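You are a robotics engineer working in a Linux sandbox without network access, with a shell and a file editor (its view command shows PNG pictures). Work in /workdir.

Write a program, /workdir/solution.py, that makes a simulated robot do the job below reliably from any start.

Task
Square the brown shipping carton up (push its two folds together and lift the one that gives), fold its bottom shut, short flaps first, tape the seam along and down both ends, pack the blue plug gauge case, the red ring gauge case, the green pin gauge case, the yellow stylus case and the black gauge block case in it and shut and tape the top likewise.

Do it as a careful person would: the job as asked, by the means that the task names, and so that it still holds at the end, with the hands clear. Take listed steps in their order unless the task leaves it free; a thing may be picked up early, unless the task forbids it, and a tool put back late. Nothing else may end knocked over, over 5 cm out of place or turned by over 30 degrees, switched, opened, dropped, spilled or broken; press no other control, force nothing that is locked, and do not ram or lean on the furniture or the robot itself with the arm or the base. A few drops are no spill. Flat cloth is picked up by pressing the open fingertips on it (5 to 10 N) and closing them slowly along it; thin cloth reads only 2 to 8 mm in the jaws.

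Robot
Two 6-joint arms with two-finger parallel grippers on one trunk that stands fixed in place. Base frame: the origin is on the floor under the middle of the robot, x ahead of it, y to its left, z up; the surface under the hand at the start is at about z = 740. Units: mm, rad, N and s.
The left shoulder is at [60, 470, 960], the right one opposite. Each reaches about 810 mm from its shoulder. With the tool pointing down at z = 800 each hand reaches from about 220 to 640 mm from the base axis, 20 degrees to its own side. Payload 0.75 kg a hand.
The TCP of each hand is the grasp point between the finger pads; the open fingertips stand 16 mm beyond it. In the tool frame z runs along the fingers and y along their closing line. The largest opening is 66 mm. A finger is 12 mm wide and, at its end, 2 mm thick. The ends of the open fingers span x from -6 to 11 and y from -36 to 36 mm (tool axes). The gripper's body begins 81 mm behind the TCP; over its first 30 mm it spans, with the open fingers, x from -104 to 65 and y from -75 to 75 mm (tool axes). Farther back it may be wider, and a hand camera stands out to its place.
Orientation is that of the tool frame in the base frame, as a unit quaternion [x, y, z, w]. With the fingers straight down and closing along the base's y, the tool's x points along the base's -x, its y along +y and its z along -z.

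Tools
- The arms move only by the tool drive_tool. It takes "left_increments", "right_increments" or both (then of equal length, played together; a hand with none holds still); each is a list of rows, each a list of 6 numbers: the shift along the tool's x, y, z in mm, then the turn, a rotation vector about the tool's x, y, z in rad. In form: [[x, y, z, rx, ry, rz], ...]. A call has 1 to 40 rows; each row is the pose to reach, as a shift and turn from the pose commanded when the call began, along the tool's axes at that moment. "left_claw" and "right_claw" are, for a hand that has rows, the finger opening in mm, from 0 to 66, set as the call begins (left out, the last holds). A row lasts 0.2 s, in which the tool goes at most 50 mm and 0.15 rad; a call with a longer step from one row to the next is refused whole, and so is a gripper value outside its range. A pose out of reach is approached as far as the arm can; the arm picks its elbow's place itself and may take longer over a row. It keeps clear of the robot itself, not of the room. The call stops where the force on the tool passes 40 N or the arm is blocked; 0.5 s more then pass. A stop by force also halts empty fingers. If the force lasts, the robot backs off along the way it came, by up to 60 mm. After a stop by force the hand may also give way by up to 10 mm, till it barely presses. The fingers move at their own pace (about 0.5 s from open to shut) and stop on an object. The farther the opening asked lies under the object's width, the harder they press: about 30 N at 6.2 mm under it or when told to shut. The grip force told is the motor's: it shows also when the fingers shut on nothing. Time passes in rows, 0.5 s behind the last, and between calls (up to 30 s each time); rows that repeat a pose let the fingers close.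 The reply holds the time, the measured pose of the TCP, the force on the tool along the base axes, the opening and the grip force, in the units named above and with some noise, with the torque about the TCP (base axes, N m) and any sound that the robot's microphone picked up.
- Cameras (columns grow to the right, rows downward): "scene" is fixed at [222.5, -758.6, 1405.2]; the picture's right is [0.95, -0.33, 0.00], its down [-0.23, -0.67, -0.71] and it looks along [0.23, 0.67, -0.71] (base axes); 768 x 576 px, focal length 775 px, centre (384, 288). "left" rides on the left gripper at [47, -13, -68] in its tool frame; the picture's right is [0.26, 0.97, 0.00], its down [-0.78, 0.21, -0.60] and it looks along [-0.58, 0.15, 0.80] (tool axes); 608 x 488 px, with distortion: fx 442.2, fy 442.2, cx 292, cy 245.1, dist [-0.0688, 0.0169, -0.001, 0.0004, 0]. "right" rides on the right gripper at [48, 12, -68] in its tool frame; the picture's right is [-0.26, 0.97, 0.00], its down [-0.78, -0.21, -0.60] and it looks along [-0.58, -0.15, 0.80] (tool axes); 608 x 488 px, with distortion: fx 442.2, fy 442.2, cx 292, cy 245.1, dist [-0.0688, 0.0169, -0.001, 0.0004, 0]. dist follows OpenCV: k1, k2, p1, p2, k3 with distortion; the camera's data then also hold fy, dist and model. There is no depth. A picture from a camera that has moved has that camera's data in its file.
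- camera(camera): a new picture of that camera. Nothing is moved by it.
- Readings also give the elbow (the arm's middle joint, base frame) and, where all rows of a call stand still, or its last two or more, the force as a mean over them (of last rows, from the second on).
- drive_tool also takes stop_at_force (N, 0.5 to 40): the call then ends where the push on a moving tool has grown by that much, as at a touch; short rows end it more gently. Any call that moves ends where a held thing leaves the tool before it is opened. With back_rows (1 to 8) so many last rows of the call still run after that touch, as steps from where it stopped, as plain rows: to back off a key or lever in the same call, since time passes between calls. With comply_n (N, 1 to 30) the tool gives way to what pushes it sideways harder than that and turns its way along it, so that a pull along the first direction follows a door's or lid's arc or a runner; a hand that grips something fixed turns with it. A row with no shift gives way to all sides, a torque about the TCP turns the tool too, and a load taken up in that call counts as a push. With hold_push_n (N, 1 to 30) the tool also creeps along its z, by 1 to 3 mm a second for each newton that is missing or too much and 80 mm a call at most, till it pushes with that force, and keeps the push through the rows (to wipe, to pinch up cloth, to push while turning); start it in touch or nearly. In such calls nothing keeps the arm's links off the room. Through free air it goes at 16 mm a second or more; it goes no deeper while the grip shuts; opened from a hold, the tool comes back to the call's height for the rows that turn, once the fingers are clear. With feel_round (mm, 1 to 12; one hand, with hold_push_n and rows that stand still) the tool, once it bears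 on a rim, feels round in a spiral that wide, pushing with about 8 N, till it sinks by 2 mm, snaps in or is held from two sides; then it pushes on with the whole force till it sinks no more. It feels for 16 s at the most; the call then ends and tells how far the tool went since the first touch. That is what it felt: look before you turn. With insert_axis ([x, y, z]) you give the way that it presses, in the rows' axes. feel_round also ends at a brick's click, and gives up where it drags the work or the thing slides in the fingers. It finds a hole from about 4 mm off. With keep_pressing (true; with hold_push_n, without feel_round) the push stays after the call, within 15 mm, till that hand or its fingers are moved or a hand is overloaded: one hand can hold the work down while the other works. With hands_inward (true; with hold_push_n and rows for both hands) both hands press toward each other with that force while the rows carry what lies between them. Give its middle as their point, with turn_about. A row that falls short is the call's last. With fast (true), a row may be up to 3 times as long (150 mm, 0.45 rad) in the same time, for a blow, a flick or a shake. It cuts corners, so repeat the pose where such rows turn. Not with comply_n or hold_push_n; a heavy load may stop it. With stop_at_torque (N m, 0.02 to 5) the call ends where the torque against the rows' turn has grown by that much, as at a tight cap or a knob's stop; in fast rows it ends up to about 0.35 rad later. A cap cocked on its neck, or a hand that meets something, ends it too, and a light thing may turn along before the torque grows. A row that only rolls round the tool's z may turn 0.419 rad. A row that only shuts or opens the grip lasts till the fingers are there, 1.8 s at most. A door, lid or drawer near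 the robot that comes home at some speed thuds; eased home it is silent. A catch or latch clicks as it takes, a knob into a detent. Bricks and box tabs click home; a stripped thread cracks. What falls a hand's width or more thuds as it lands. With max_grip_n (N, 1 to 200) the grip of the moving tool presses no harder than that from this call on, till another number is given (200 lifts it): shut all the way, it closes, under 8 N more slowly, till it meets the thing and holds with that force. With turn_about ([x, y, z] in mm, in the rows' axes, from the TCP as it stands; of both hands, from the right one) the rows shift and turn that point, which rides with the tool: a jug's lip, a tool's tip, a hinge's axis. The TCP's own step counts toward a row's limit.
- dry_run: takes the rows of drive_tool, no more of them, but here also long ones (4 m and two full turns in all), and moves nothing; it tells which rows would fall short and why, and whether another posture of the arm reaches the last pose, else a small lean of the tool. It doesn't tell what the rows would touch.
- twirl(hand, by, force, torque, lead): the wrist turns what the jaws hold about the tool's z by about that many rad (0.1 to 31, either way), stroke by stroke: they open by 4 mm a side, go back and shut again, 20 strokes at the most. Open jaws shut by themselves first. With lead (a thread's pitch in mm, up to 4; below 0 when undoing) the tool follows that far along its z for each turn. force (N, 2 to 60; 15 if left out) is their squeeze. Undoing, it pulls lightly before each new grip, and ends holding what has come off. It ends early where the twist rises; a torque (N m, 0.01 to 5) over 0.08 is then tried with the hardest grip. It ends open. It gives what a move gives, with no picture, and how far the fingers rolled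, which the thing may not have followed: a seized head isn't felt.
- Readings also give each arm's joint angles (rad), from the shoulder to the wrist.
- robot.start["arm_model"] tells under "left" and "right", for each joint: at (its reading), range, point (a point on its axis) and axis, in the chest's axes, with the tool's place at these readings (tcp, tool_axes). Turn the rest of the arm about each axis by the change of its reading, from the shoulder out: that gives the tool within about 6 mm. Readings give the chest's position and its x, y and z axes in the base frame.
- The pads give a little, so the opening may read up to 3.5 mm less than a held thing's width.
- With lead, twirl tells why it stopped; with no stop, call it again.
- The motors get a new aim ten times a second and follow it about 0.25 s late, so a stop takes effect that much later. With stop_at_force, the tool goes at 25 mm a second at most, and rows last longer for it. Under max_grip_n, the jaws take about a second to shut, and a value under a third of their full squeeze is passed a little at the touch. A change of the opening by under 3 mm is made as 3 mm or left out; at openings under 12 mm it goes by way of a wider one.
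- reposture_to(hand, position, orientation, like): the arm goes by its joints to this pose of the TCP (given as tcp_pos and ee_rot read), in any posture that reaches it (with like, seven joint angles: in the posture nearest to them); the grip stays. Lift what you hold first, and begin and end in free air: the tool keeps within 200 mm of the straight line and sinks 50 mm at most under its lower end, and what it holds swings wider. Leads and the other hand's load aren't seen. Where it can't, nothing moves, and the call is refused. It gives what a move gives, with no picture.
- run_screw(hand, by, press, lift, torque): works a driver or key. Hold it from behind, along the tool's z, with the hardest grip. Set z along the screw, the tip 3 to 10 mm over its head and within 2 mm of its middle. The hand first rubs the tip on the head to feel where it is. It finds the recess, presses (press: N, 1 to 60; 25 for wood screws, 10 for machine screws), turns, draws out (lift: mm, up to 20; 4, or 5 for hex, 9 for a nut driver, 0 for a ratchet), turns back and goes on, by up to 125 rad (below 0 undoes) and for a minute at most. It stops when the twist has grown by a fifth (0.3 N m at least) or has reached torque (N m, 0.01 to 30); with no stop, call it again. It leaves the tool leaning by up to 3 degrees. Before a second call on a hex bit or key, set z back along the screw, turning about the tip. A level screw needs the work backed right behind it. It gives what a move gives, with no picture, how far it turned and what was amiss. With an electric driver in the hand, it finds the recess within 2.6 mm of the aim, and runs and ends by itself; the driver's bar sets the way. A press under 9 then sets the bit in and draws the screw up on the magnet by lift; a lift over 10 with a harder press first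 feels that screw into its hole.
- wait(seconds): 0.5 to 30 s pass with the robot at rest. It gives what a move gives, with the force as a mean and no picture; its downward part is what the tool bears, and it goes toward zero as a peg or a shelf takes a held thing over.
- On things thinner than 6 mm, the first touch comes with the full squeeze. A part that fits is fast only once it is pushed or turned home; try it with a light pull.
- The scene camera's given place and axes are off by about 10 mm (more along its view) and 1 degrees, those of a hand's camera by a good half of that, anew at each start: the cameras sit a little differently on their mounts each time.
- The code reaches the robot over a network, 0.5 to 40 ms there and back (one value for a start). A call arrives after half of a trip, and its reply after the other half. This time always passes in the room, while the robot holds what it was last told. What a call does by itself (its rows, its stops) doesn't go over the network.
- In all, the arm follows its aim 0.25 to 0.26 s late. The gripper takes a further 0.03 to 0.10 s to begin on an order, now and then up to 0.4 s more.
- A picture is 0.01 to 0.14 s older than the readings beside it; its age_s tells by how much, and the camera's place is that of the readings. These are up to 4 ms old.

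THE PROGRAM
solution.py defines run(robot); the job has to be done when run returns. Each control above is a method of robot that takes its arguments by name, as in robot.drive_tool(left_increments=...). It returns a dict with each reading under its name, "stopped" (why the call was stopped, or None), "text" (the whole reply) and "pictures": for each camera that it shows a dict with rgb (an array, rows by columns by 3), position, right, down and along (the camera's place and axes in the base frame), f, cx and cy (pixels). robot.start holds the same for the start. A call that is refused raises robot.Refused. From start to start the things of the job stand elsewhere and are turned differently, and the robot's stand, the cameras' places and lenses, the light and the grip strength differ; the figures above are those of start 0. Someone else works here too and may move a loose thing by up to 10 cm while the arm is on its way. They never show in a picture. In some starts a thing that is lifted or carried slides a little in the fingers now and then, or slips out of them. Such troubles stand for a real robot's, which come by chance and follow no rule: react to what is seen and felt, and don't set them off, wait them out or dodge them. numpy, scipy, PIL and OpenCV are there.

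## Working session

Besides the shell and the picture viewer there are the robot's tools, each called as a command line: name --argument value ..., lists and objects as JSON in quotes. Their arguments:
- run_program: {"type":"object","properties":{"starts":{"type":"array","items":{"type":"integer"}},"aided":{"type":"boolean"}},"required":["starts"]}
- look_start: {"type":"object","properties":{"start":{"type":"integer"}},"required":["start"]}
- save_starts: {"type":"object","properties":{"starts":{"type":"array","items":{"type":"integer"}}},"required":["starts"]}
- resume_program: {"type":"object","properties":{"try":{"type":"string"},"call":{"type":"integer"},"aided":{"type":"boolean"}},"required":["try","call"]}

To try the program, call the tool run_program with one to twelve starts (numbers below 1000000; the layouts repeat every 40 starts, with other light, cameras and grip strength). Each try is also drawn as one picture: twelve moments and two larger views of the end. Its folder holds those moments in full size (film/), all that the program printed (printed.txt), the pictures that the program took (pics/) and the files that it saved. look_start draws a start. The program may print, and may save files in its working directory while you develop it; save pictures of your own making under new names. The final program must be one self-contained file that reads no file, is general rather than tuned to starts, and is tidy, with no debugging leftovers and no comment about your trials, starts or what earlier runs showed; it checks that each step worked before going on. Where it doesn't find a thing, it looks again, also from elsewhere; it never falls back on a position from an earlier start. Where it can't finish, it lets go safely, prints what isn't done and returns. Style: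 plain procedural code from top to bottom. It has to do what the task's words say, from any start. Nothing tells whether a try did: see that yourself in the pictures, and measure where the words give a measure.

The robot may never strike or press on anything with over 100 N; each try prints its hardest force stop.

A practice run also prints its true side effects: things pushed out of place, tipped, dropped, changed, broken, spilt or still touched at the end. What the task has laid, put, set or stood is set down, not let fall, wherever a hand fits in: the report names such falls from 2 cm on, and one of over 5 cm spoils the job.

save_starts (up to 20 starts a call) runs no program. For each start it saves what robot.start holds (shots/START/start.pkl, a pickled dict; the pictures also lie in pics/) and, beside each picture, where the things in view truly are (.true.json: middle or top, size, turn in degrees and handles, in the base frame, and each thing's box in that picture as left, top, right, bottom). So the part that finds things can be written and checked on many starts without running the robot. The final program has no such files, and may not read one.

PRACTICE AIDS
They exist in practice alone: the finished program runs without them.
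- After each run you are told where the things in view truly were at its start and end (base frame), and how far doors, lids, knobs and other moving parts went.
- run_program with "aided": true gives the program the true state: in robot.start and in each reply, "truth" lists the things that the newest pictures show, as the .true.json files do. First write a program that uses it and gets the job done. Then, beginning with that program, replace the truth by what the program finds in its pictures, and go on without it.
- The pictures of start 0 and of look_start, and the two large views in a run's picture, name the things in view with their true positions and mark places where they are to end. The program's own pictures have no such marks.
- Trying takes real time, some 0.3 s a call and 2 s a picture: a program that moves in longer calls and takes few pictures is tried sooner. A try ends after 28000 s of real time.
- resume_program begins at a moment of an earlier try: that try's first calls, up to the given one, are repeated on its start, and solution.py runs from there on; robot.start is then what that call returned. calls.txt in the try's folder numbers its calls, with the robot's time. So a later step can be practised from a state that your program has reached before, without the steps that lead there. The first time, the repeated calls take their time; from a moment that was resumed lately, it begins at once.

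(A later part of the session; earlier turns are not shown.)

```bash
cd /workdir; cat dev/ways.py
```

```text
from see import *

# Where each case goes in the carton: the far or near row, how far to the left, and the height of the case beneath it.
PACKING = dict(blue=(1, 0, 0), red=(-1, 27, 0), green=(-1, -28, 0), yellow=(1, 0, 28), black=(-1, 0, 31))


def sin(degrees):
    return np.sin(rad(degrees))


def cos(degrees):
    return np.cos(rad(degrees))


def at(place, R, push=(0, 0, 0), point=(2, 0, 16)):
    """The pose that puts a point of the hand, as a rule its tip, at a place."""
    return np.asarray(place, float) - R @ point, R, np.asarray(push, float)


def lean(toward, degrees, x):
    return frame(-Z * cos(degrees) - unit(toward) * sin(degrees), x)


def sliding(place, to, R):
    """A hand that presses down on a place and draws it to another."""
    return [at(place + 60 * Z, R), at(place + 8 * Z, R), at(place, R, -7 * Z), at(to, R, 4 * unit(to - place) - 7 * Z), at(to + 3 * Z, R), at(to + 60 * Z, R)]


def squaring(x, back, angles, off=0, up=0):
    """The hands at the two folds of the carton as it opens to these angles; the left one leans back toward the robot by so many degrees."""
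    w, u = sides(x)
    front = np.r_[x[:2], TABLE + 3.5 + up] + u * 80 * np.cos(x[3])
    way = dict(left=[], right=[])
    for angle in angles:
        wall = Z * sin(angle) - u * cos(angle)
        squeeze, inward = (np.interp(angle, [3, 8, 22, 38, 50, 65, 76, 100, 120], f) * (off == 0) for f in (
            [16, 22, 22, 9, 4, 3, 3, 2, 2], [0, 0, 0, 0, 4, 10, 16, 16, 9]))
        down = 4 * Z * (up == 0)
        R = rot(u, -rad(back)) @ lean(u, np.interp(angle, [45, 75], [26, 31]), -w)
        way['left'].append(at(front + u * (119 + off) - 2.5 * Z, R, -np.interp(angle, [65, 76], [squeeze, 0]) * u - down))
        way['right'].append(at(front - u * (115 + off) + wall * 163, lean(u, np.interp(angle, [20, 80], [0, 27]), -u),
                               squeeze * u - inward * wall, (-8, 0, 7)))
    return way


def tipping(x, to, angles, back=0):
    """The right hand at the upper long flap of the lying carton as it is stood up and carried to another place."""
    way = []
    for angle in angles:
        now = x[:3] + (to[:3] - x[:3]) * angle / 90
        w, u = sides(now)
        along = rot(u, rad(20 + angle * 7 / 9)) @ w
        hinge = np.r_[now[:2], TABLE + 130.5 * sin(angle) + 83.5 * cos(angle)] + rot(u, rad(angle)) @ (81.7 * Z - 50.5 * w)
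        way.append((hinge - along * (35 + back), frame(along, -u)))
    return dict(right=way)


def short_folding(x, height, angles, radius=48, off=0):
    """The inner fingers of both hands on the short flaps as these are bent in to these angles."""
    w, u = sides(x)
    way = dict(left=[], right=[])
    for hand, o, back in zip(HANDS, (u, -u), (15, 5)):
        for angle in angles:
            flap, out = Z * cos(angle) - o * sin(angle), o * cos(angle) + Z * sin(angle)
            R = frame(-Z - o * np.tan(rad(np.interp(angle, [0, 90, 160], [25, 20, 12]))) + w * np.tan(rad(back)), -w)
            way[hand].append(at(np.r_[x[:2], height + 47] + o * 116.7 + flap * radius + out * (3 + off) + w * 20, R, -3 * out * (angle > 140),
                                (6, -34 * np.sign(R[:, 1] @ o), 16)))
    return way


def long_folding(x, height, angles, radius=60, off=0, press=0):
    """The shut fingers of both hands on the long flaps as these are bent to these angles."""
    w, u = sides(x)
    return {hand: [at(np.r_[x[:2], height + 50.5] + o * 81.7 + (Z * cos(a) - o * sin(a)) * radius + (o * cos(a) + Z * sin(a)) * (3 + off)
                      + u * (45 + ahead * cos(a)), R, -press * Z * (a > 88)) for a in angles]
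            for hand, o, ahead, R in (('left', -w, 0, lean(u - w, 45, u - w) @ rot(Z, rad(150))), ('right', w, 10, lean(-u, 30, u)))}


def spreading(x, angles, off=0, up=0):
    """The shut fingers of both hands inside the long top flaps as these are bent outward to these angles."""
    w, u = sides(x)
    return {hand: [at(np.r_[x[:2], TABLE + 103 + up] + o * (79 - off) + (Z * cos(a) + o * sin(a)) * 66 + u * along, R) for a in angles]
            for hand, o, along, R in (('left', -w, 35, lean(u, 42, -u)), ('right', w, 50, lean(-u, 25, u)))}


def holding(x, height, whole, ups):
    """The left hand holding the carton: at a corner for a whole strip, else astride the seam."""
    w, u = sides(x)
    top = np.r_[x[:2], height + 52.3]
    if whole:
        R = lean(u - w, 58, u - w)
        return dict(left=[at(top + 70 * u - 60 * w + up * Z, R @ rot(Z, rad(25)), -16 * Z * (up < 0.5)) for up in ups])
    return dict(left=[at(top + 75 * u + (up + 1.7) * Z, lean(u, 45, -u), -12 * Z * (up < 0.5), (8, 0, 16)) for up in ups])


def gun_pose(roller, ahead, slant, rock, push=(0, 0, 0)):
    """The pose that puts the gun's roller at a place, with its handle slanting ahead and rocked in the fingers by so many degrees."""
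    swing, length, side = S['gun']
    along, forward, across = -Z * cos(slant) - ahead * sin(slant), ahead * cos(slant) - Z * sin(slant), np.cross(ahead, Z)
    R = rot(across, -rad(rock)) @ frame(along * cos(swing) - across * sin(swing), across)
    return at(roller - length * along - 33 * forward - side * across, R, push, PIVOT)


def taping(x, height, whole):
    """The right hand's ways for one strip of tape: to its start, along the seam, down the right end, and through the cut."""
    w, s = sides(x)[0], -sides(x)[1]
    top = np.r_[x[:2], height + 52.3]
    if whole:
        start = [(-153, 45, 25, 7, 0, 0), (-150, -40, 14, 7, 0, 0)]
        seam = [(-140, -40, 14, -6.5, 0, 0), (-131.5, -40, 14, -6.5, 6, 0), (-131.5, -25, 15, -6.5, 6, -2), (-131.5, -5, 18, -6.5, 6, -2),
                (-130.5, 6, 20, -6.5, 3, -2), (-123.5, 13, 22, -6.5, 2, -1), (-113.5, 12, 25, -6.5, 2, 3), (-93, 12, 30, -6.5, 2, 6),
                (0, 12, 40, -6.5, 2, 6)]
    else:
        start = [(130, 70, 25, 0, 0, 0), (20, 50, 25, 0, 0, 0)]
        seam = [(20, 30, 25, -6.5, 0, 0), (20, 12, 25, -6.5, 0, 6), (35, 12, 30, -6.5, 2, 6)]
    seam += [(103, 12, 58, -6.5, 2, 6), (118, 12, 58, -6.5, 2, 4)]
    end = [(132, 13, 58, -6.5, 2, 0), (140, 0, 59, -6.5, 0, 0), (138, -24, 60, -6.5, 0, 0), (135, -29, 60, 8, 0, 0), (131.5, -29, 60, 8, -6, 0),
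           (131.5, -52, 60, 8, -6, 1)]
    cut = [(131.5, -52, 45, 8, -4, 0), (131.5, -52, 33, 8, -4, 0)]
    away = [(180, -45, 30, 8, 0, 0), (215, 60, 25, 8, 0, 0)]
    drift = ([-135, -110], [2, 5.5]) if whole else ([20, 60, 118, 132], [0, -3, -3, 0])
    return [dict(right=[gun_pose(top + along * s + up * Z - np.interp(along, *drift) * w, s, slant, rock, forward * s - down * Z)
                        for along, up, slant, rock, forward, down in part]) for part in (start, seam, end, cut, away)]


def rolling(x, to, second, angles, lift=0, squeeze=0, off=0):
    """Both hands on the short walls of the carton as it is given a quarter turn, top toward the robot, and carried to another place."""
    deep, high, away, up = (91.7, 83.5, 2, 45) if second else (83.5, 91.7, 40, 55)
    way = dict(left=[], right=[])
    for angle in angles:
        now = x[:3] + (to[:3] - x[:3]) * angle / 90
        w, u = sides(now)
        grip = np.r_[now[:2], TABLE + lift + deep * sin(angle) + high * cos(angle)] + rot(u, -rad(angle)) @ (away * w + up * Z)
        for hand, o in zip(HANDS, (u, -u)):
            way[hand].append(at(grip + o * (119 + off), rot(u, rad(105 - angle)) @ lean(o, 77.5, o), -o * squeeze, (3, 0, 16)))
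    return way


def gun_lean(x):
    """By how many degrees the hand leans toward the robot at the handle of the lying gun."""
    return np.interp(x[0], [400, 480], [-4, 10])


def gun_lifting(x, heights, back=132):
    """The right hand at the handle of the lying gun, so many mm behind the roll, and on the arc on which the gun comes to hang."""
    ahead, left = sides(x)
    grip = np.r_[x[:2], TABLE + 39] - back * ahead - 26 * left
    return dict(right=[(grip + ahead * np.interp(up, [30, 60, 120, 180], [0, 12, 42, 72]) + up * Z, lean(-ahead, gun_lean(x), -ahead)) for up in heights])


def gun_laying(x, follow):
    """The right hand setting the hanging gun down on its nose and laying it over; it leans along with the gun for so many degrees."""
    (swing, length, _), (ahead, left), last = S['gun'], sides(x), gun_lean(x)
    nose = np.r_[x[:2], TABLE] + 116 * ahead - 26 * left
    return dict(right=[at(nose - (length + 10) * (ahead * sin(a) - Z * cos(a)) + 29 * (ahead * cos(a) + Z * sin(a)) * min(a / 15, 1) + up * Z,
                          lean(-ahead, tilt, -ahead), point=PIVOT)
                       for a, tilt, up in ((0, swing, 50), (0, swing, 15), (15, swing + min(follow, 15), 0), (32, swing + follow, 0), (34, 25, 0), (45, 20, 0),
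                                           (60, last + 5, 0), (75, last + 2, 0), (90, last, 0))])


def dragging(x, ups):
    """The right hand astride the right flap of the standing carton."""
    w, u = sides(x)
    return [at(np.r_[x[:2], HEIGHTS[S['rests on']] + 78 + up] - 116.7 * u, lean(-w, 0, -w)) for up in ups]


def floor(x):
    """The height of the tray's floor or of the table, whichever lies at this place."""
    return TABLE + 4 * np.all(np.abs(sides(S['tray'])[:, :2] @ (x[:2] - S['tray'][:2])) < [135, 95])


def gripping(x, turn, pitch, ups):
    """A hand astride a case, turned and leaning by so many degrees."""
    along = rot(Z, x[2] + rad(turn)) @ X
    return [at(np.r_[x[:2], floor(x) + 16 + up], lean(-along, pitch, along), point=PIVOT) for up in ups]


def packing(x, colour, facing, ups):
    """The right hand lowering a case into the carton, leaning so that its broad body stays in the middle; facing is the side of its camera."""
    (row, along, beneath), half, (w, u) = PACKING[colour], CASES[colour][1] / 2, sides(x)
    inner = 14 + beneath / 10
    R = frame(-Z + (row * (inner + half) * w + (along - 11 * facing) * u) / 117, facing * u)
    return dict(right=[at(np.r_[x[:2], TABLE + 5 + beneath + up] + row * inner * w + along * u, R, -4 * Z * (up == 0),
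                          PIVOT + [0, -half * np.sign(row * R[:, 1] @ w), 16]) for up in ups])


def packed_top(x, colour):
    """Points all over the top of a case that lies at its place in the carton."""
    (row, along, beneath), (length, wide, high) = PACKING[colour], CASES[colour]
    return grid((-wide / 2, -length / 2), (wide / 2, length / 2), 3, 0)[..., :2] @ sides(x) + level(x, TABLE + 7 + beneath + high)[0] + [
        row * (14 + beneath / 10 + wide / 2), along] @ sides(x)


def note_gun(x):
    S['gun place'] = np.array(x)
    centre, axes = level(x, TABLE + 28)
    S['things']['gun'] = [(centre, axes @ rot(Z, a), np.array([48, 27, 28])) for a in rad([0, 60, 120])] + [
        (centre + axes @ [-124, -26, 0], axes, np.array([64, 12, 20])), (centre + axes @ [30, -42, 0], axes, np.array([90, 32, 28]))]


def note_tray(x):
    centre, axes = level(x, TABLE + 8)
    S['things']['tray'] = [(centre + axes @ at, axes, np.array(half)) for at, half in (
        ([131, 0, 0], [4, 95, 8]), ([-131, 0, 0], [4, 95, 8]), ([0, 91, 0], [135, 4, 8]), ([0, -91, 0], [135, 4, 8]))]


def note_case(colour, x):
    half = np.array(CASES[colour]) / 2
    S['cases'][colour] = x
    S['things'][colour] = [(*level(x, floor(x) + half[2]), half)]


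def wrap_carton(x):
    S['carton'] = np.array(x)
    S['things']['carton'] = [(face.mean(axis=0), frame(np.cross(a, b), a), np.array([np.linalg.norm(a), np.linalg.norm(b), 5]) / 2)
                             for face in carton_shape(x) for a, b in [face[[1, 3]] - face[0]]]


def note_carton(x, rests=None):
    """Notes what the carton is about to be like. Till it has been looked at, what it was like before stays possible."""
    S['rests on'] = rests or S['rests on']
    S['guesses'].insert(0, (S['rests on'], np.array(x)))
    wrap_carton(x)


def note_room(leaflet, clutter):
    S['things'].update(table=[(np.array([500, 0, TABLE - 100]), np.eye(3), np.array([900, 1500, 100]))],
                       stand=[(np.array([0, 0, 783]), np.eye(3), np.array([195, 700, 50]))],
                       clutter=[(np.array([500, clutter - 300, TABLE]), np.eye(3), np.array([400, 300, 55]))],
                       leaflet=[(np.array([leaflet + 104, -170, TABLE + 132]), rot(Y, rad(37)), np.array([4, 520, 166]))])


def outline(x, deep, long):
    """Points round the foot of a rectangle with these half sizes."""
    return rims(block(*level(x, TABLE + 8), np.array([deep, long, 0]))[-1:], 40)[0]


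def flat_rooms(x, to, back):
    """Room for sliding the flat carton to another place and squaring it there."""
    skip = ('carton', 'table', 'stand')
    yield min(to[0] - S['edge'] - 60, to[0] - 198 * abs(np.sin(to[2])) - S['edge'] - 25)
    yield from room(dict(left=squaring(to, back, [2, 76], 10)['left'] + squaring(to, back, [76])['left']), 0)
    yield from room(dict(right=squaring(to, back, [2, 20], 10)['right'] + squaring(to, back, [45, 70, 90, 110, 138])['right']))
    first = np.minimum(distances(outline(x, 131, 196), skip).min(axis=0), 5)
    for t in (1, 0.5, 0.25, 0.1):
        yield 12 + 4 * (distances(outline(x + t * (to - x), 131, 196), skip).min(axis=0) - first).min()
    lying = np.r_[to[:2] + 80 * np.cos(to[3]) * sides(to)[1][:2], to[2]]
    for back in (0, 80):
        yield from room(tipping(lying, lying, [0], back))


def standing_rooms(x, deep):
    """Room for the carton itself at this place."""
    yield outline(x, deep, 119)[:, 0].min() - S['edge'] + 10
    yield distances(outline(x, deep, 119), ('carton', 'table')).min() - 5


def closing_rooms(x, height):
    """Room for folding and taping the upper end of the carton at this place."""
    yield from standing_rooms(x, 84)
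    skip = ('carton', 'table', 'gun')
    for part in taping(x, height, True):
        yield from room(part, 22, skip)
    yield from room(short_folding(x, height, [153, 100, 50, 0]))
    yield from room(long_folding(x, height, [95, 50, 0, -40]), 0)
    yield from room(holding(x, height, False, [0, 60]))
    yield from room(holding(x, height, True, [0, 30]), 0)
    if height == HEIGHTS['flaps']:
        yield from room(rolling(x, x, False, [0], off=12), 40)
    centre, axes = level(x, height)
    hand = balls('right', ik('right', *gun_lifting(S['gun place'], [0])['right'][0]), 66)
    yield (np.linalg.norm(np.maximum(np.abs((hand[:, :3] - centre) @ axes)[:, :2] - [84, 119], 0), axis=1) - hand[:, 3])[:-4].min()


def lying_rooms(x):
    """Room for laying the carton on its side at this place and for taking it up again."""
    yield from standing_rooms(x, 92)
    yield from room(rolling(x, x, False, [90], off=12), 40)
    yield from room(rolling(x, x, True, [0], off=12), 40)


def upright_rooms(x):
    """Room for setting the carton on its bottom at this place and for spreading its top flaps."""
    yield from standing_rooms(x, 84)
    yield from room(rolling(x, x, True, [90], off=12), 40)
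    yield from room(spreading(x, [0, 36]), 0)
```

```bash
cd /workdir; sed -n 1,340p dev/job.py
```

```text
from contextlib import suppress
from ways import *

SURVEY = dict(
    left=[[0.35, 0.69, 0.98, 0.8, 1.66, 0.04], [1.1, 0.25, 1.19, -0.12, 2.04, 0.49], [1.44, 0.6, 0.72, -0.91, 1.5, -2.25],
          [1.33, -0.04, 1.96, -1.12, 0.54, -1.79], [1.17, -0.68, 2.44, -0.67, 1.08, -1.02], [0.17, 0.15, 1.26, 0.65, 2.0, 0.51],
          [0.15, 0.2, 1.23, 0.78, 1.63, 1.15], [0.31, 0.08, 1.61, 0.51, 1.16, 2.48], [-0.45, -0.98, 2.71, 1.25, 1.34, 1.1]],
    right=[[0.4, 0.09, 1.61, 0.08, 1.06, -2.13], [0.79, -0.21, 1.59, -0.27, 1.96, -0.93], [1.53, 0.69, 1.09, -1.16, 1.61, -1.51],
           [1.3, -0.43, 2.8, -2.13, 0.66, -0.73], [0.94, -0.94, 2.33, -0.4, 1.19, 2.71], [0.35, -0.01, 1.38, 0.59, 1.97, 0.4],
           [0.71, 0.58, 0.98, 0.09, 1.72, 2.26], [-0.3, -0.32, 1.77, 0.38, 1.8, 0.53], [-0.79, -0.08, 1.55, 0.67, 1.77, 1.46],
           [-1.2, -0.33, 2.62, 0.98, 1.5, 0.4], [-0.82, 0.1, 1.58, 0.51, 1.96, -0.17]])


def park(*hands):
    for hand in hands:
        travel(hand, fk(hand, SURVEY[hand][-1]))


def approach(ways, opening, **options):
    """Takes each hand to the first pose of its way, then all of them together along the rest."""
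    for hand, way in ways.items():
        travel(hand, way[0], opening)
    move(**{hand: way[1:] for hand, way in ways.items()}, **options)


def viewpoint(hand, target, distance, height, others):
    """A free pose nearby from which a hand's camera sees a place from about this height (degrees), and not from the side of the others."""
    mind_other(hand)
    place, axes = S[hand]['lens']
    options = []
    for around in range(0, 360, 24):
        for up in (height - 12, height, height + 12):
            back = rot(Z, rad(around)) @ [cos(up), 0, sin(up)]
            alike = sum(max(back @ unit(eye - target) - 0.6, 0) for eye in others)
            for roll in range(0, 360, 40):
                R = frame(-back, np.cross(back, Z)) @ rot(Z, rad(roll)) @ rot([-1, -0.5, 0], 0.11) @ axes.T
                pose = target + distance * back - R @ place, R
                options.append((length(S[hand]['q'], ik(hand, *pose)) / 60 + abs(up - height) / 4 + 60 * alike, pose))
    pose = choose(options, lambda pose: (margin(hand, *pose), gaps(hand, ik(hand, *pose), 66).min() - 20), 20)
    check(pose, f'the {hand} hand finds no place to look from')
    return pose


def look(hands, target, distance, height, views=()):
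    """Adds to these views a new one by each of these hands."""
    eyes = [v['eye'] for v in views]
    for hand in hands:
        p, R = viewpoint(hand, target, distance, height, eyes)
        travel(hand, (p, R), 66, hold=1)
        eyes.append(p + R @ S[hand]['lens'][0])
    return list(views) + [snap(hand) for hand in hands]


def locate(hands=HANDS):
    """Looks where the carton is, what it rests on and how its walls and flaps stand."""
    (rests, known), views = S['guesses'][0], []
    middle = np.r_[known[:2], TABLE + 20 + 60 * np.sin(known[3]) + 50 * (rests == 'flaps')]
    for _ in range(3):
        for _ in range(2 // len(hands)):
            views = look(hands, middle, 420, 50 if rests == 'side' else 42, views)
        fits = []
        for shift in [0 * X] + [rot(Z, a) @ X * 75 for a in range(6)]:
            for S['rests on'], guess in S['guesses']:
                shut = guess[4:] > 1.5
                spread = np.r_[40, 40, 0.25, 0.01 if shut.any() or S['rests on'] == 'bottom' else 0.5 if S['rests on'] == 'side' else 0.05,
                               np.where(shut, 0.003, 0.1)]
                fits += [(*fit(views, 'brown', carton_shape, guess + np.r_[shift, np.zeros(5)], spread, reach)[::-1], S['rests on']) for reach in (6, 25)]
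            agrees, x, S['rests on'] = max(fits, key=lambda f: f[0])
            dbg_carton(x, agrees)
            if agrees > 0.78 - 0.03 * len(views):
                S['guesses'] = []
                note_carton(on_seam(views, x) if x[4] > 1.5 and S['rests on'] != 'side' else x)
                return S['carton']
    S['rests on'] = rests
    raise Trouble('the carton is not to be seen')


def locate_gun():
    """Looks where the gun lies. If someone has moved it since it was last seen, that is its place from now on."""
    views, centre = [], S['gun place'][:2] - 50 * sides(S['gun place'])[0][:2]
    for distance in (330, 420, 420):
        views = look(['right'], np.r_[centre, TABLE + 40], distance, 70, views)
        x = find(views, 'red', gun_shape, TABLE + 50, centre - 300, centre + 300, range(-180, 180, 6))
        dbg('gun', x if x is None else np.r_[x[:2] - (rot(Z, x[2]) @ [35, 9, 0])[:2], np.degrees(x[2])], np.array(S['dbg']) * 100, truly('red tape'))
        if x is not None:
            if S['gun seen'] and np.linalg.norm(x - S['gun place']) > 35:
                S['gun home'] = x
            S['gun seen'] = True
            note_gun(x)
            return x
    raise Trouble('the tape gun is not to be seen')


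def survey():
    """look over the table"""
    S['things'].update(table=[(np.array([500, 0, TABLE]), np.eye(3), np.array([900, 1500, 100]))],
                       leaflet=[(np.array([608, -170, 884]), rot(Y, rad(37)), np.array([5, 600, 180]))])
    for hand in HANDS:
        restart(hand)
    park(*HANDS)
    views = []
    for hand in HANDS:
        for q in SURVEY[hand]:
            travel(hand, fk(hand, q + np.random.default_rng(len(views) + S['tries']).uniform(-0.08, 0.08, 6) * bool(S['tries'])), 66, hold=1)
            views.append(snap(hand))
        learn_camera(hand, views)
    calibrate(views)
    for hand in HANDS:
        restart(hand)
    points = grid((60, -600), (600, 300), 3, TABLE)
    S['edge'] = np.percentile(points[np.argmax(overview(views, 'white', points) > 0.6, axis=0), 0, 0], 25)
    S['rests on'] = 'side'
    flat = find(views, 'brown', flat_shape, TABLE + 8, (0, -700), (800, 300), range(-60, 61, 5))
    dbg('edge', S['edge'], 'flat', flat, np.array(S['dbg']) * 100)
    check(flat is not None, 'the flat carton is not to be seen')
    gun = find(views, 'red', gun_shape, TABLE + 50, (0, -900), (800, flat[1]), range(-180, 180, 6))
    dbg('gun', gun, np.array(S['dbg']) * 100)
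    check(gun is not None, 'the tape gun is not to be seen')
    points = grid((S['edge'], flat[1]), (800, 500), 3, TABLE + 12)
    S['tray'] = search(overview(views, 'grey', points), points, tray_shape, rad(range(-90, 90, 3)))[0]
    S.update({'gun home': gun, 'gun seen': True, 'gun': (26, 248, 0), 'cases': {}, 'guesses': []})
    for colour in CASES:
        x = find(views, colour, case_shape(colour), TABLE + 4 + CASES[colour][2], S['tray'] - 260, S['tray'] + 260)
        dbg(colour, x, np.array(S['dbg']) * 100, truly(colour))
        check(x is not None, f'the {colour} case is not to be seen')
        note_case(colour, x)
    note_room(min(S['edge'] + 360, flat[0] - 80 * np.sin(flat[2]) + 165), gun[1] - 150)
    note_carton(np.r_[flat, rad(2), np.zeros(4)])
    note_gun(gun)
    note_tray(S['tray'])


def grip_gun(back):
    """Takes the lying gun by its handle, so many mm behind the roll."""
    x = locate_gun()
    above, near, grip = gun_lifting(x, [60, 25, 0], back)['right']
    travel('right', above, 66, hold=1)
    seen, agrees = fit([snap('right')], 'red', gun_shape, x, np.array([15, 15, 0.15]), slack=6)
    dbg('again', seen - x, agrees)
    check(agrees > 0.5 and np.linalg.norm(seen - x) < 8, 'the tape gun has been moved')
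    S['gun seen'] = False
    move(right=[near, grip], speed=10, right_claw=54)
    settle('right')
    move(right=[grip], right_claw=0, hold=4)
    check(17 < width('right') < 28, 'the handle is not between the fingers')
    return x


def release_gun(x):
    carry('right')
    p, R = goal('right')
    move(right=[(p, R)], right_claw=50, hold=3)
    move(right=[(p + 90 * Z, R)])
    note_gun(x)


def draw_gun(to):
    """Draws the lying gun to another place by its handle."""
    for _ in range(3):
        grip_gun(90)
        move(**gun_lifting(to, [1], 90), speed=8, turn=0.04, hold=1)
        release_gun(to)
        off = locate_gun() - to
        if np.linalg.norm(off[:2]) < 12 and abs(off[2]) < 0.15:
            return
    raise Trouble('the tape gun does not slide')


def gun_rest():
    """A place beside the gun's own, clear of the work, and the lean with which the hand can lay the gun down there."""
    places = [(abs(x[0] - S['gun home'][0]) / 10 + (30 - follow) / 6, (x, follow))
              for x in S['gun home'] - 45 * Y + np.outer(range(-75, 76, 15), X) for follow in (30, 24, 18, 12)]
    place = choose(places, lambda place: room(gun_laying(*place), 22, ('carton', 'table', 'gun', 'clutter')), 10)
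    check(place, 'there is no room to lay the tape gun down')
    dbg('lay', place[0][:2] - S['gun home'][:2], place[1], min(room(gun_laying(*place), 22, ('carton', 'table', 'gun', 'clutter'))))
    return place


def gun_aside():
    """draw the tape gun aside"""
    draw_gun(gun_rest()[0])


def gun_back():
    """put the tape gun back"""
    def rooms(x):
        yield from room(gun_lifting(x, [0, 90], 90), 50, ('table', 'gun', 'clutter'))
        yield distances(gun_shape(x)[-1][::4], ('table', 'gun', 'stand', 'clutter')).min() - 25

    x = locate_gun()
    to = choose([(np.hypot(dx, dy) / 6, S['gun home'] + [dx, dy, 0]) for dx in (-15, 0, 15) for dy in range(0, -41, -10)], rooms, 8)
    check(to is not None, 'there is no room for the tape gun in its place')
    if np.linalg.norm((x - to)[:2]) > 12 or abs(x[2] - to[2]) > 0.15:
        draw_gun(to)


def stroke(hand, x, to, spots):
    """Of these spots on the flat carton, and of the leans of a hand, the way that leaves most room for sliding it; or None."""
    pairs = [[np.r_[y[:2], TABLE + 9] + spot @ sides(y) for y in (x, to)] for spot in spots]
    inward = (SHOULDER[hand] - pairs[0][0]) * [1, 1, 0]
    options = [(tilt / 3 + abs(turn) / 90 + 2 * i, sliding(*pair, lean(inward, tilt, rot(Z, rad(turn)) @ inward))) for i, pair in enumerate(pairs)
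               for tilt in (0, 7, 14, 22, 30, 38) for turn in (-90, 90, 0, -45, 45, -135, 135) if tilt < 15 or abs(turn) == 90]
    return choose(options, lambda way: room({hand: way}, 0))


def slide(**ways):
    """Presses the shut fingertips down on the flat carton and draws it along."""
    check(all(ways.values()), 'there is no room for sliding')
    approach({hand: way[:2] for hand, way in ways.items()}, 0, speed=15)
    for part, speed in ((slice(2, 3), 5), (slice(3, 4), 8), (slice(4, 6), 15)):
        move(**{hand: way[part] for hand, way in ways.items()}, speed=speed, hold=1)


def lay_out():
    """Slides the flat carton to where both hands have room at its folds. Returns its figures and the lean of the left hand."""
    for _ in range(5):
        x = locate()
        options = [(np.hypot(dx, dy) / 40 + 6 * bool(dx or dy or turn) + back / 8 + turn / 4, (x + np.r_[dx, dy, rad(turn), np.zeros(5)], back))
                   for dx in range(-150, 61, 15) for dy in range(-80, 61, 10) for turn in (0, 12, 24) for back in (0, 8, 16)]
        plan = choose(options, lambda option: flat_rooms(x, *option), 10)
        if x[3] > 0.5:
            return x, plan[1] if plan else 0
        check(plan, 'there is no room to square the carton')
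        to = plan[0]
        dbg('plan', ints(to[:2] - x[:2]), np.degrees(to[2] - x[2]), plan[1], round(min(flat_rooms(x, *plan))))
        if np.all(to == x):
            return plan
        left = to[2] != x[2] and stroke('left', x, to, [(-100, 165), (-50, 170), (0, 175)])
        if left:
            slide(left=left, right=stroke('right', x, to, [(40, -120)]))
        else:
            to = to if to[2] == x[2] else np.r_[min(to[0], x[0] - 30), x[1:]]
            slide(right=stroke('right', x, to, [(0, 0)]))
        note_carton(to)
    raise Trouble('the carton does not slide')


def square():
    """square the carton up"""
    x, back = lay_out()
    first, u = max(np.degrees(x[3]), 2), sides(x)[1]
    if first > 76:
        return
    above, down = (squaring(x, back, [first], 10, up) for up in (45, 0))
    for hand, opening in zip(HANDS, (0, 66)):
        travel(hand, above[hand][0], opening)
    move(**down, speed=10, hold=1)
    for angle in (25, 55, 90):
        note_carton(np.r_[x[:2] + 80 * (cos(first) - cos(angle)) * u[:2], x[2], rad(angle), x[4:]])
    move(**squaring(x, back, [first]), speed=4, hold=2)
    stages = [first] + [angle for angle in (22, 45, 65, 76) if angle >= first]
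    for a, b in zip(stages, stages[1:]):
        move(**squaring(x, back, np.linspace(a, b, 6)), speed=7)
    p, R = goal('left')
    move(left=[(p + 12 * u + 3 * Z, R), (p + 25 * u + 50 * Z, R), (p + 110 * u + 200 * Z, R)], speed=12)
    move(right=squaring(x, back, range(78, 139, 6))['right'], speed=10)
    call('wait', seconds=25)
    move(right=squaring(x, back, range(135, 74, -10), off=0.1)['right'], speed=12)
    p, R = goal('right')
    move(right=[(p - 20 * u + 60 * Z, R)])
    check(abs(np.degrees(locate()[3]) - 90) < 9, 'the carton is not square')


def best_place(rooms, *arguments):
    """The place and turn for the carton, near the middle between the arms, that leaves most room."""
    options = [(np.hypot(dx, dy) / 30 + abs(turn) / 4, np.array([385 + dx, dy - 165, rad(turn)]))
               for dx in range(-45, 76, 15) for dy in range(-90, 91, 15) for turn in (-8, 0, 8)]
    place = choose(options, lambda x: rooms(x, *arguments), 12)
    check(place is not None, 'there is no room for the carton')
    dbg('place', np.r_[place[:2], np.degrees(place[2])], min(rooms(place, *arguments)))
    return place


def stand_up():
    """stand the carton up"""
    if S['rests on'] == 'flaps':
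        return
    x, to = S['carton'], best_place(closing_rooms, HEIGHTS['flaps'])
    approach(dict(right=tipping(x, to, [0], 80)['right'] + tipping(x, to, [0])['right']), 60, speed=15)
    move(right=[goal('right')], right_claw=0, hold=4)
    note_carton(np.r_[to, np.pi / 2, np.zeros(4)], 'flaps')
    move(**tipping(x, to, range(5, 91, 5)), speed=10, turn=0.07)
    move(right=[goal('right')], right_claw=30, hold=3)
    move(**tipping(x, to, [90], 80))
    locate()
    check(S['rests on'] == 'flaps', 'the carton does not stand')


def miss(hand):
    """How far a hand's tip is from where it is meant to be."""
    (p, R), (g, G) = pose(hand), goal(hand)
    return p - g + (R - G) @ S[hand]['tip']


def fold_short():
    x, height = S['carton'], HEIGHTS[S['rests on']]
    approach(short_folding(x, height, [-5, 0], off=22), 66)
    note_carton(np.r_[x[:3], rad(88), x[4], np.pi / 2, x[6], np.pi / 2])
    move(**short_folding(x, height, [*range(0, 150, 12), 154]), speed=10)
    check(all(np.linalg.norm(miss(hand)) < 18 for hand in HANDS), 'a short flap does not go down')
    settle(*HANDS, within=3)
    call('wait', seconds=25)
    move(**short_folding(x, height, [130, 110, 85, 60]), speed=12)
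    move(**short_folding(x, height, [15], radius=115))
    check(min(locate()[[5, 7]]) > 1.5, 'the short flaps do not stay down')


def fold_long():
    x, height = S['carton'], HEIGHTS[S['rests on']]
    first = min(np.degrees(x[[4, 6]].min()), 0)
    approach(long_folding(x, height, [first - 5, first], off=22), 0)
    for near, far in ((0, 50), (50, 0), (54, 54)):
        note_carton(np.r_[x[:4], rad([near, 90, far, 90])])
    move(**long_folding(x, height, np.linspace(first, 91, 12), press=6), speed=10, hold=1)
    check(all(np.linalg.norm(miss(hand)) < 12 for hand in HANDS), 'a long flap does not go down')
    call('wait', seconds=20)
    move(**long_folding(x, height, [80, 60, 40]), speed=10)
    move(**long_folding(x, height, [20], radius=110, off=20))
    check(min(locate()[[4, 6]]) > rad(38), 'the long flaps do not stay down')


def fold():
    """fold the flaps in"""
    if max(locate()[4:]) < 1:
        bring_back()
    if max(S['carton'][[4, 6]]) < rad(38):
        fold_short()
    fold_long()


def carry_gun(swing, length, side):
    S['gun'], axes = (swing, length, side), held_axes(swing, 0)
    carry('right', PIVOT + axes @ [length, -33, side], (4, PIVOT + axes @ [112, 12, 0]),
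          [[*(PIVOT + axes @ [along, left, 0]), r] for along, left, r in ((60, 0, 25), (147, 26, 62), (225, -20, 45))], lay_gun)


def beside(turn=0, slant=5):
    """The pose in which the gun waits to the right of the carton."""
    x = S['carton']
    return gun_pose(np.r_[x[:2], TABLE + 170] - 270 * sides(x)[1], rot(Z, rad(turn)) @ -Y, slant, 0)
```

```bash
cd /workdir; sed -n 341,680p dev/job.py
```

```text
def measure_gun():
    """Looks with the left hand at how the gun hangs in the right."""
    p, R, _ = beside(45)
    middle = p + R @ PIVOT - 110 * Z
    for height in (20, 38, 10):
        travel('left', viewpoint('left', middle, 380, height, [middle + rot(Z, rad(a)) @ X for a in (0, 145, 215, 290)]), 66)
        p, R = goal('left')
        views, back = [], p + R @ S['left']['lens'][0] - middle
        for turn in np.clip(np.degrees(np.arctan2(back[1], back[0])), 55, 95) + [-50, 0]:
            move(right=[beside(turn)], speed=15, turn=0.07, hold=2)
            view, (p, R) = snap('left'), pose('right')
            views.append(dict(view, eye=(view['eye'] - p) @ R, axes=R.T @ view['axes']))
        x, agrees = max((fit(views, 'scarlet', held_shape, np.array([swing, 248, 0, 0.]), np.array([10, 10, 3, 5])) for swing in (10, 26, 42)), key=lambda f: f[1])
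        dbg('held', x, agrees, true_gun())
        if agrees > 0.55:
            return x[:3]
    raise Trouble('the tape gun is not to be seen in the hand')


def take_gun():
    x = grip_gun(132)
    del S['things']['gun']
    carry('right', load=(2, PIVOT), undo=lay_gun)
    move(**gun_lifting(x, [30, 60, 120, 180, 290]), speed=8)


def hang_gun(tilt):
    """Tilts the hand till the gun hangs at the right angle to it."""
    for _ in range(4):
        carry_gun(tilt, 248, 0)
        move(right=[beside()], speed=15, turn=0.05, hold=2)
        carry_gun(26, 248, 0)
        carry_gun(*measure_gun())
        swing = S['gun'][0]
        if 21 < swing < 32:
            return
        tilt = max(tilt, 50) + 26 - swing if swing < 26 else min(tilt, swing - 30) - 4
    raise Trouble('the tape gun does not hang right')


def listen(way, speed):
    S['heard'] = ''
    move(**way, speed=speed, turn=0.05)
    return S['heard']


def strip(whole):
    """Lays a strip of tape from the left end, or from the middle, along the seam and down the right end."""
    x, height = locate(hands=['left']), HEIGHTS[S['rests on']]
    approach(holding(x, height, whole, [30, 12, 0] if whole else [70, 40, 0]), 0 if whole else 66, speed=8, hold=2)
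    check(miss('left')[2] < 10, 'the flaps do not shut')
    start, seam, end, cut, away = taping(x, height, whole)
    note_carton(np.r_[x[:4], rad([90] * 4)])
    move(right=away['right'][-1:] + start['right'], speed=15, turn=0.05)
    on_top, on_end, at_cut = listen(seam, 6), listen(end, 5), listen(cut, 15)
    move(right=away['right'] + [beside()], speed=15, turn=0.05)
    move(**holding(x, height, whole, [50]), speed=10)
    dbg('heard', on_top, '|', on_end, '|', at_cut)
    check(on_top.count('rip') > (8 if whole else 2) and 'rip' in on_end and 'snap' not in on_top, 'the tape does not stick all along')
    check('snap' in on_end + at_cut, 'the tape is not cut')


def lay_gun():
    travel('right', beside(), speed=15, turn=0.05)
    x, follow = gun_rest()
    way = gun_laying(x, follow)['right']
    move(right=way[:2], speed=15, turn=0.05)
    carry('right', load=(2, PIVOT), undo=lay_gun)
    move(right=way[2:], speed=10, turn=0.06)
    release_gun(x)


def tape_up():
    """tape the seam"""
    take_gun()
    hang_gun(59)
    strip(False)
    hang_gun(26)
    strip(True)
    lay_gun()
    locate_gun()
    x = locate()
    u = sides(x)[1]
    for hand, o in zip(HANDS, (u, -u)):
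        view, = look([hand], top_of(x) + 60 * o, 330, 42, [dict(eye=top_of(x) + 400 * rot(Z, a) @ o + 250 * Z) for a in (1.4, 2.4, -2.4, -1.4)])[-1:]
        dbg('tint', view['eye'] - top_of(x), 100 * tape_tint(view, x))


def quarter_turn(second):
    """Gives the carton the first or the second quarter turn; it rolls about a point 39.4 mm from its middle toward the open flaps."""
    x, to = S['carton'], best_place(upright_rooms if second else lying_rooms)
    x = x + np.r_[39.4 * second * sides(x)[0], np.zeros(5)]
    approach(rolling(x, to, second, [0, 0], off=14), 40)
    move(**rolling(x, to, second, [0], off=2), speed=6)
    move(**rolling(x, to, second, [0], squeeze=8), speed=6, hold=2)
    if second:
        note_carton(np.r_[to, x[3], np.zeros(4)], 'bottom')
    else:
        note_carton(np.r_[to - 39.4 * sides(to)[0], x[3:]], 'side')
    move(**rolling(x, to, second, range(0, 91, 15), 10, 8), speed=15)
    move(**rolling(x, to, second, [90], -1, 8), speed=6)
    move(**rolling(x, to, second, [90], off=14), speed=8)
    move(**rolling(x, to, second, [90], 70, off=20))
    locate()


def turn_over():
    """turn the carton over"""
    if S['rests on'] == 'flaps':
        quarter_turn(False)
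    if S['rests on'] == 'side':
        quarter_turn(True)
    check(S['rests on'] == 'bottom', 'the carton does not stand on its bottom')


def spread():
    """bend the long top flaps outward"""
    x = S['carton']
    approach({hand: spreading(x, [0], 18, 50)[hand] + spreading(x, [0], 18)[hand] for hand in HANDS}, 0, speed=15)
    move(**spreading(x, [0, 12, 24, 36]), speed=6, hold=8)
    dbg('peek', *[snap(h)['hand'] for h in HANDS])
    move(**spreading(x, [5]), speed=10)
    dbg('peek', *[snap(h)['hand'] for h in HANDS])
    move(**spreading(x, [0], 10, 70))
    note_carton(np.r_[x[:4], rad([-14, 0, -14, 0])])
    locate()


def drag(to):
    """Draws the open carton to another place by its right flap."""
    x = S['carton']
    approach(dict(right=dragging(x, [80, 0])), 45, speed=15)
    move(right=[goal('right')], right_claw=0, hold=4)
    move(right=dragging(to, [0]), speed=8, turn=0.04, hold=1)
    move(right=[goal('right')], right_claw=30, hold=3)
    move(right=dragging(to, [80]))
    note_carton(np.r_[to[:3], x[3:]])
    locate()


def make_room():
    """draw the carton aside"""
    x = S['carton']

    def rooms(to):
        yield from standing_rooms(to, 84)
        for colour in CASES:
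            yield from room(packing(to, colour, 1 - 2 * (colour == 'green'), [0, 200]), 40)
        wrap_carton(to)
        yield 20 if best_grip('right', 'blue', S['cases']['blue']) else min(handover_rooms('blue', handover('blue')))

    to = choose([(2 * bool(dx or dy) + np.hypot(2 * dx, dy) / 50, x + np.r_[dx, dy, np.zeros(6)]) for dx in (0, 30, 60, -30) for dy in range(0, -181, -30)], rooms, 8)
    wrap_carton(x)
    check(to is not None, 'there is no room for packing')
    dbg('aside', (to - x)[:2])
    if np.any(to != x):
        drag(to)


def bring_back():
    """Draws the open carton to where both hands have room to shut it."""
    height = HEIGHTS[S['rests on']]
    to = best_place(closing_rooms, height)
    for _ in range(3):
        if min(closing_rooms(S['carton'], height)) > min(8, *closing_rooms(to, height)) - 8:
            return
        drag(to)


def locate_case(colour):
    known, views = S['cases'][colour], []
    for far in (130, 250, 400):
        views = look(HANDS[:1 + (far > 130 or known[1] < 0)], np.r_[known[:2], TABLE], 250 + far / 2, 65, views)
        x = find(views, colour, case_shape(colour, floor(known)), TABLE + CASES[colour][2], known - far, known + far)
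        if x is not None:
            return note_case(colour, x)
    raise Trouble(f'the {colour} case is not to be seen')


def grip_rooms(hand, colour, x, turn, pitch):
    return room({hand: gripping(x, turn, pitch, [0, 50])}, 66, ('table', colour))


def best_grip(hand, colour, x):
    """The turn and lean in which a hand has most room at a case, or None."""
    length = CASES[colour][0]
    turns = (0, 180, 90, 270) if colour == 'red' or hand == 'left' and length < 55 else (0, 180)
    pitches = range(-40, 41, 10) if hand == 'left' else range(-20, 21, 10)
    return choose([(abs(pitch) / 5 + abs(skew) / 3 + turn % 180 / 45, (turn + skew, pitch)) for turn in turns for pitch in pitches
                   for skew in (0, -10, 10, -20, 20)], lambda grip: grip_rooms(hand, colour, x, *grip), 10)


def handover_rooms(colour, plan):
    if not plan:
        yield -1
        return
    grip, x, pitch = plan
    foot = outline(x, *np.array(CASES[colour][:2]) / 2)
    yield foot[:, 0].min() - S['edge'] - 5
    yield distances(foot, ('table', colour)).min()
    yield from grip_rooms('left', colour, x, 90 * round(grip[0] / 90), pitch)
    yield max(min(10, *grip_rooms('right', colour, x, turn, pitch)) - pitch / 8 for turn in (0, 180) for pitch in (0, 20))


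def handover(colour):
    """How the left hand takes a case, and where and in which lean it sets it down for the right one; or None."""
    grip, wall = best_grip('left', colour, S['cases'][colour]), S['carton'][1] + 119
    return grip and choose([(np.hypot(x - 330, y - 100) / 60 + abs(more) / 8, (grip, np.array([x, wall + y, rad(yaw)]), grip[1] + more))
                            for x in range(260, 441, 20) for y in range(70, 171, 20) for yaw in range(0, 360, 30) for more in (0, -15, 15)],
                           lambda plan: handover_rooms(colour, plan), 8)


def take_case(hand, colour, grip):
    x = S['cases'][colour]
    travel(hand, gripping(x, *grip, [50])[0], 66, hold=1)
    seen, agrees = fit([snap(hand)], colour, case_shape(colour, floor(x)), x, np.array([15, 15, 0.25]), slack=7)
    dbg('again', colour, (seen - x) * [1, 1, 57], agrees, truly(colour))
    check(agrees > 0.55 and np.linalg.norm(seen - x) < 15, f'the {colour} case has been moved')
    move(**{hand: gripping(seen, *grip, [25, 0])}, speed=8)
    settle(hand)
    move(**{hand: [goal(hand)], hand + '_claw': 0}, hold=4)
    check(-6 < width(hand) - CASES[colour][1] < 12, f'the {colour} case is not between the fingers')
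    del S['things'][colour]
    carry(hand, load=(1.5, PIVOT), held=[[CASES[colour][0] * a, 0, 13, 30] for a in (-0.25, 0.25)],
          undo=lambda: put_case(hand, gripping(seen, *grip, [70, 60, 12, 0]), 66))
    move(**{hand: gripping(seen, *grip, [70])}, speed=12)


def put_case(hand, way, opening):
    held = width(hand)
    travel(hand, way[0], speed=30, turn=0.12)
    move(**{hand: way[1:-1]}, speed=14)
    move(**{hand: way[-1:]}, speed=5, hold=1)
    check(width(hand) > held - 8, 'the case has slipped out of the fingers')
    check(miss(hand)[2] < 18, 'the case does not go down')
    carry(hand)
    move(**{hand: [goal(hand)], hand + '_claw': opening}, hold=4)
    move(**{hand: way[-2:0:-1]}, speed=16, hold=1)


def relay(colour):
    """Has the left hand set a case down where the right one can take it."""
    plan = handover(colour)
    check(plan, f'there is no place to hand the {colour} case over')
    grip, x, pitch = plan
    dbg('relay', colour, grip, x * [1, 1, 57.3], pitch, min(handover_rooms(colour, plan)))
    take_case('left', colour, grip)
    put_case('left', gripping(x, 90 * round(grip[0] / 90), pitch, [70, 60, 12, -2]), 66)
    note_case(colour, x)
    park('left')


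def pack(colour):
    """pack the {} case"""
    if S['tries']:
        locate_case(colour)
    if not best_grip('right', colour, S['cases'][colour]):
        relay(colour)
    grip = best_grip('right', colour, S['cases'][colour])
    check(grip, f'the right hand has no room at the {colour} case')
    way = choose([(-facing * PACKING[colour][1], packing(S['carton'], colour, facing, [200, 70, 20, 0])) for facing in (1, -1)],
                 lambda way: room(way, 40, ('carton', 'table')), 20)
    check(way, 'the right hand has no room over the carton')
    take_case('right', colour, grip)
    put_case('right', way['right'], CASES[colour][1] + 18)
    view = snap('right')
    move(right=way['right'][:1], speed=16)
    share = overview([view], 'plain' if colour == 'black' else colour, packed_top(S['carton'], colour)).mean()
    dbg('packed', colour, share)
    check(share > 0.4, f'the {colour} case is not in the carton')


def finish():
    """take the hands clear"""
    park(*HANDS)


def draw_back(hand):
    """Takes a hand away from what it touches; fingers that carry nothing are opened a little first."""
    restart(hand)
    if not S[hand]['undo'] or width(hand) < 15:
        carry(hand)
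        move(**{hand: [goal(hand)], hand + '_claw': min(max(width(hand), 0) + 12, 66)}, hold=2)
    mind_other(hand)
    (p, R), first = goal(hand), np.minimum(gaps(hand, S[hand]['q'], width(hand)), 10)
    way = choose([(-(back + up) / 10, [(p - back * R[:, 2], R), (p - back * R[:, 2] + up * Z, R)]) for back in (0, 25, 50) for up in (0, 40, 80, 150)],
                 lambda way: [min(margin(hand, *pose) + 3, (gaps(hand, ik(hand, *pose), width(hand)) - first).min() + 10) for pose in way], 5)
    move(**{hand: way or [(p, R)]}, speed=12)


def set_down(hand):
    if S[hand]['undo']:
        S[hand]['undo']()


def recover():
    """After a step went wrong: frees the hands, sets down what they hold, and looks how the carton is."""
    for action in (draw_back, set_down, park):
        for hand in HANDS[::-1]:
            with suppress(Trouble):
                action(hand)
    if 'carton' in S:
        with suppress(Trouble):
            locate()


def attempt(step, *arguments):
    for S['tries'] in range(4):
        try:
            if len(S.get('guesses', [])) > 1:
                locate()
            step(*arguments)
            return True
        except Trouble as trouble:
            print(f'Trouble while trying to {step.__doc__.format(*arguments)}: {trouble}')
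            recover()
    return False


STEPS = [(survey,), (gun_aside,), (square,), (stand_up,), (fold,), (tape_up,), (turn_over,), (spread,), (make_room,),
         *[(pack, colour) for colour in CASES], (fold,), (tape_up,), (gun_back,), (finish,)]


def run(robot):
    begin(robot)
    for done, step in enumerate(STEPS):
        if not attempt(*step):
            print('Not done: ' + '; '.join(step.__doc__.format(*arguments) for step, *arguments in STEPS[done:]))
            return
    print('The carton is packed and taped.')
```

```bash
cd /workdir; cat tmp/vw.py tmp/ed.py tmp/mock.py; ls runs | tail -12; ls runs/068_start118 | head -80 | tr '\n' ' '
```

```text
import sys,pickle,glob; sys.path.insert(0,'/workdir/dev')
from job import *
np.set_printoptions(precision=2,suppress=True,linewidth=200)
def load(run):
    d=glob.glob(f'/workdir/runs/{run}')[0]; s=pickle.load(open(d+'/last.pkl','rb')); V=[pickle.load(open(f,'rb')) for f in sorted(glob.glob(d+'/view_*.pkl'))]; S.clear(); S.update(s); S['now']=dict(left_gripper_width=66,right_gripper_width=66); return V
def overlay(v,colour,faces,scale=1):
    im=v['rgb'].copy(); m,k=patch(v,colour); im[k==0]=im[k==0]//2+np.uint8([0,0,70])
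    im[cv2.morphologyEx(m,cv2.MORPH_GRADIENT,np.ones((2,2)))>0]=(0,255,0)
    for f in np.int32(np.round(project(v,rims(faces)))): cv2.polylines(im,[f],True,(255,0,255),1)
    return im[...,::-1]
def sheet(ims,cols,name='a.png'):
    ims=list(ims)
    while len(ims)%cols: ims.append(np.zeros_like(ims[0]))
    cv2.imwrite(name,np.vstack([np.hstack(ims[i:i+cols]) for i in range(0,len(ims),cols)]))
def sub(f,a,b,n=1):
    f='/workdir/dev/%s.py'%f if '/' not in f else f
    s=open(f).read(); assert s.count(a)>=1,(f,a); open(f,'w').write(s.replace(a,b) if n==0 else s.replace(a,b,n))
def between(f,a,b,new):
    f='/workdir/dev/%s.py'%f if '/' not in f else f
    s=open(f).read(); i=s.index(a); j=s.index(b,i+1) if b else len(s); open(f,'w').write(s[:i]+new+s[j:])
"""kinematic dry run of the whole job over the saved layouts"""
from world import *
import mo,job,see,inspect,time,traceback
from job import *
LOG=[]
def stack(): return [f.function for f in inspect.stack(0)]
class Mock:
    start={}
    class Refused(Exception): pass
    def __init__(s): s.t=0
    def rep(s):
        o={}
        for h in HANDS:
            p,R=goal(h); o[h+'_tcp_pos']=p; o[h+'_ee_rot']=Rotation.from_matrix(R).as_quat(); o[h+'_joint angles']=[0]*7
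        return dict(o,stopped=None,heard='snap' if any(f.function=='listen' and f.frame.f_locals['speed']==15 for f in inspect.stack(0)) else 'rip '*9,time_s=s.t)
    def drive_tool(s,**k):
        o=s.rep(); s.t+=0.5+0.2*max(len(k.get(h+'_increments',[])) for h in HANDS)
        for h in HANDS:
            if h+'_claw' in k:
                w=k[h+'_claw']
                if w==0:
                    fs=stack()
                    if 'travel' not in fs: w=22 if 'grip_gun' in fs else 45 if 'take_case' in fs else 3
                    if w==45: w=CASES[[f.frame.f_locals['colour'] for f in inspect.stack(0) if f.function=='take_case'][0]][1]
                o[h+'_gripper_width']=w
        return o
    def wait(s,seconds): s.t+=seconds; return s.rep()
    def reposture_to(s,**k): return s.rep()
def run(s,seed=0,verbose=False,noise=1):
    x=world(s,seed); rb=S['robot']=Mock(); rng=np.random.default_rng(seed+s); LOG.clear()
    S.update({'gun home':S['gun place'].copy(),'dbg':(0,0),'guesses':[],'gun seen':True}); note_carton(x)
    for h,sg in zip(HANDS,(1,-1)):
        S[h].update(q=np.array(SURVEY[h][-1]),slip=np.zeros(6),trim=np.zeros(6),push=np.zeros(3),offset=rng.normal(size=6)*0.012*noise,
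           lens=(np.array([47.4,-12.5*sg,-67.7]),np.array([[.256*sg,-.776,-.577],[.967,.205*sg,.153*sg],[0,-.597,.803]])))
        S[h]['sent']=command(h,S[h]['q'],np.zeros(3))
    mo.joints=lambda h:S[h]['q']
    S['now'].update(rb.rep())
    def snap(h): p,R=pose(h); return dict(eye=p+R@S[h]['lens'][0],axes=R@S[h]['lens'][1],hand=h)
    job.snap=snap
    job.overview=lambda *a:np.ones(2)
    def fit(views,colour,shape,guess,spread,*a,**k):
        if shape is held_shape: return np.array([26+rng.uniform(-4,5)*noise,253,0,0]),1.
        if shape is carton_shape:
            fs=stack(); d=0 if 'lay_out' in fs else noise*np.r_[rng.normal(size=2)*3,rng.normal()*0.03,np.zeros(5)]
            return guess+d,1.-0.3*(not np.allclose(guess,S['guesses'][0][1]))
        return guess,1.
    job.fit=fit; job.on_seam=lambda v,x:x; job.tape_tint=lambda v,x:np.ones(18)
    job.find=lambda views,colour,shape,*a: S['gun place'] if shape is gun_shape else S['cases'][colour]
    f=lambda v: '['+' '.join('%d'%round(a) for a in v)+']' if isinstance(v,(np.ndarray,tuple)) else '%.0f'%v if isinstance(v,float) else str(v)
    job.dbg=lambda *a: LOG.append(' '.join(map(f,a))) if a and a[0] in('place','relay','plan','lay','aside') else None
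    job.dbg_carton=lambda *a:None; job.truly=lambda *a:''; job.true_gun=lambda:''; job.ints=f
    t0=time.time(); res='ok'
    for i,(step,*a) in enumerate(job.STEPS[1:],1):
        t1=rb.t
        try: step(*a)
        except Trouble as e:
            res=f'FAIL {i} {step.__name__}{a} {e} '+str([f'{f.name}:{f.lineno}' for f in traceback.extract_tb(e.__traceback__)[1:] if f.filename.endswith('job.py') and f.name!='check']); break
        if verbose: print(i,step.__name__,round(rb.t-t1),round(time.time()-t0))
    return f'{s} {res} T{rb.t:.0f} cpu{time.time()-t0:.0f}'
if __name__=='__main__':
    for s in sys.argv[1:]:
        print(run(int(s),verbose=len(sys.argv)==2),'|','; '.join(LOG),flush=True)
067_start385
067_start400
067_start451
068_start118
068_start202
068_start247
068_start307
068_start333
068_start385
068_start400
068_start483
069_start307
at_0_0.pkl at_126_5.pkl at_236_6.pkl at_262_7.pkl at_276_8.pkl at_276_9.pkl at_317_10.pkl at_341_11.pkl at_47_1.pkl at_58_2.pkl at_88_3.pkl at_98_4.pkl calls.txt film film.png last.pkl pics printed.txt solution.py trace.txt view_0006.pkl view_0008.pkl view_0010.pkl view_0012.pkl view_0014.pkl view_0016.pkl view_0018.pkl view_0020.pkl view_0022.pkl view_0024.pkl view_0026.pkl view_0028.pkl view_0030.pkl view_0033.pkl view_0035.pkl view_0037.pkl view_0039.pkl view_0041.pkl view_0043.pkl view_0045.pkl view_0049.pkl view_0051.pkl view_0058.pkl view_0061.pkl view_0062.pkl view_0070.pkl view_0071.pkl view_0087.pkl view_0088.pkl view_0097.pkl view_0098.pkl view_0101.pkl view_0102.pkl view_0114.pkl view_0115.pkl view_0125.pkl view_0126.pkl view_0128.pkl view_0130.pkl view_0138.pkl view_0140.pkl view_0142.pkl view_0144.pkl view_0170.pkl view_0171.pkl view_0173.pkl view_0175.pkl view_0183.pkl view_0185.pkl view_0187.pkl view_0189.pkl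 view_0203.pkl view_0205.pkl view_0207.pkl view_0209.pkl view_0228.pkl view_0231.pkl view_0232.pkl view_0234.pkl view_0236.pkl 
```

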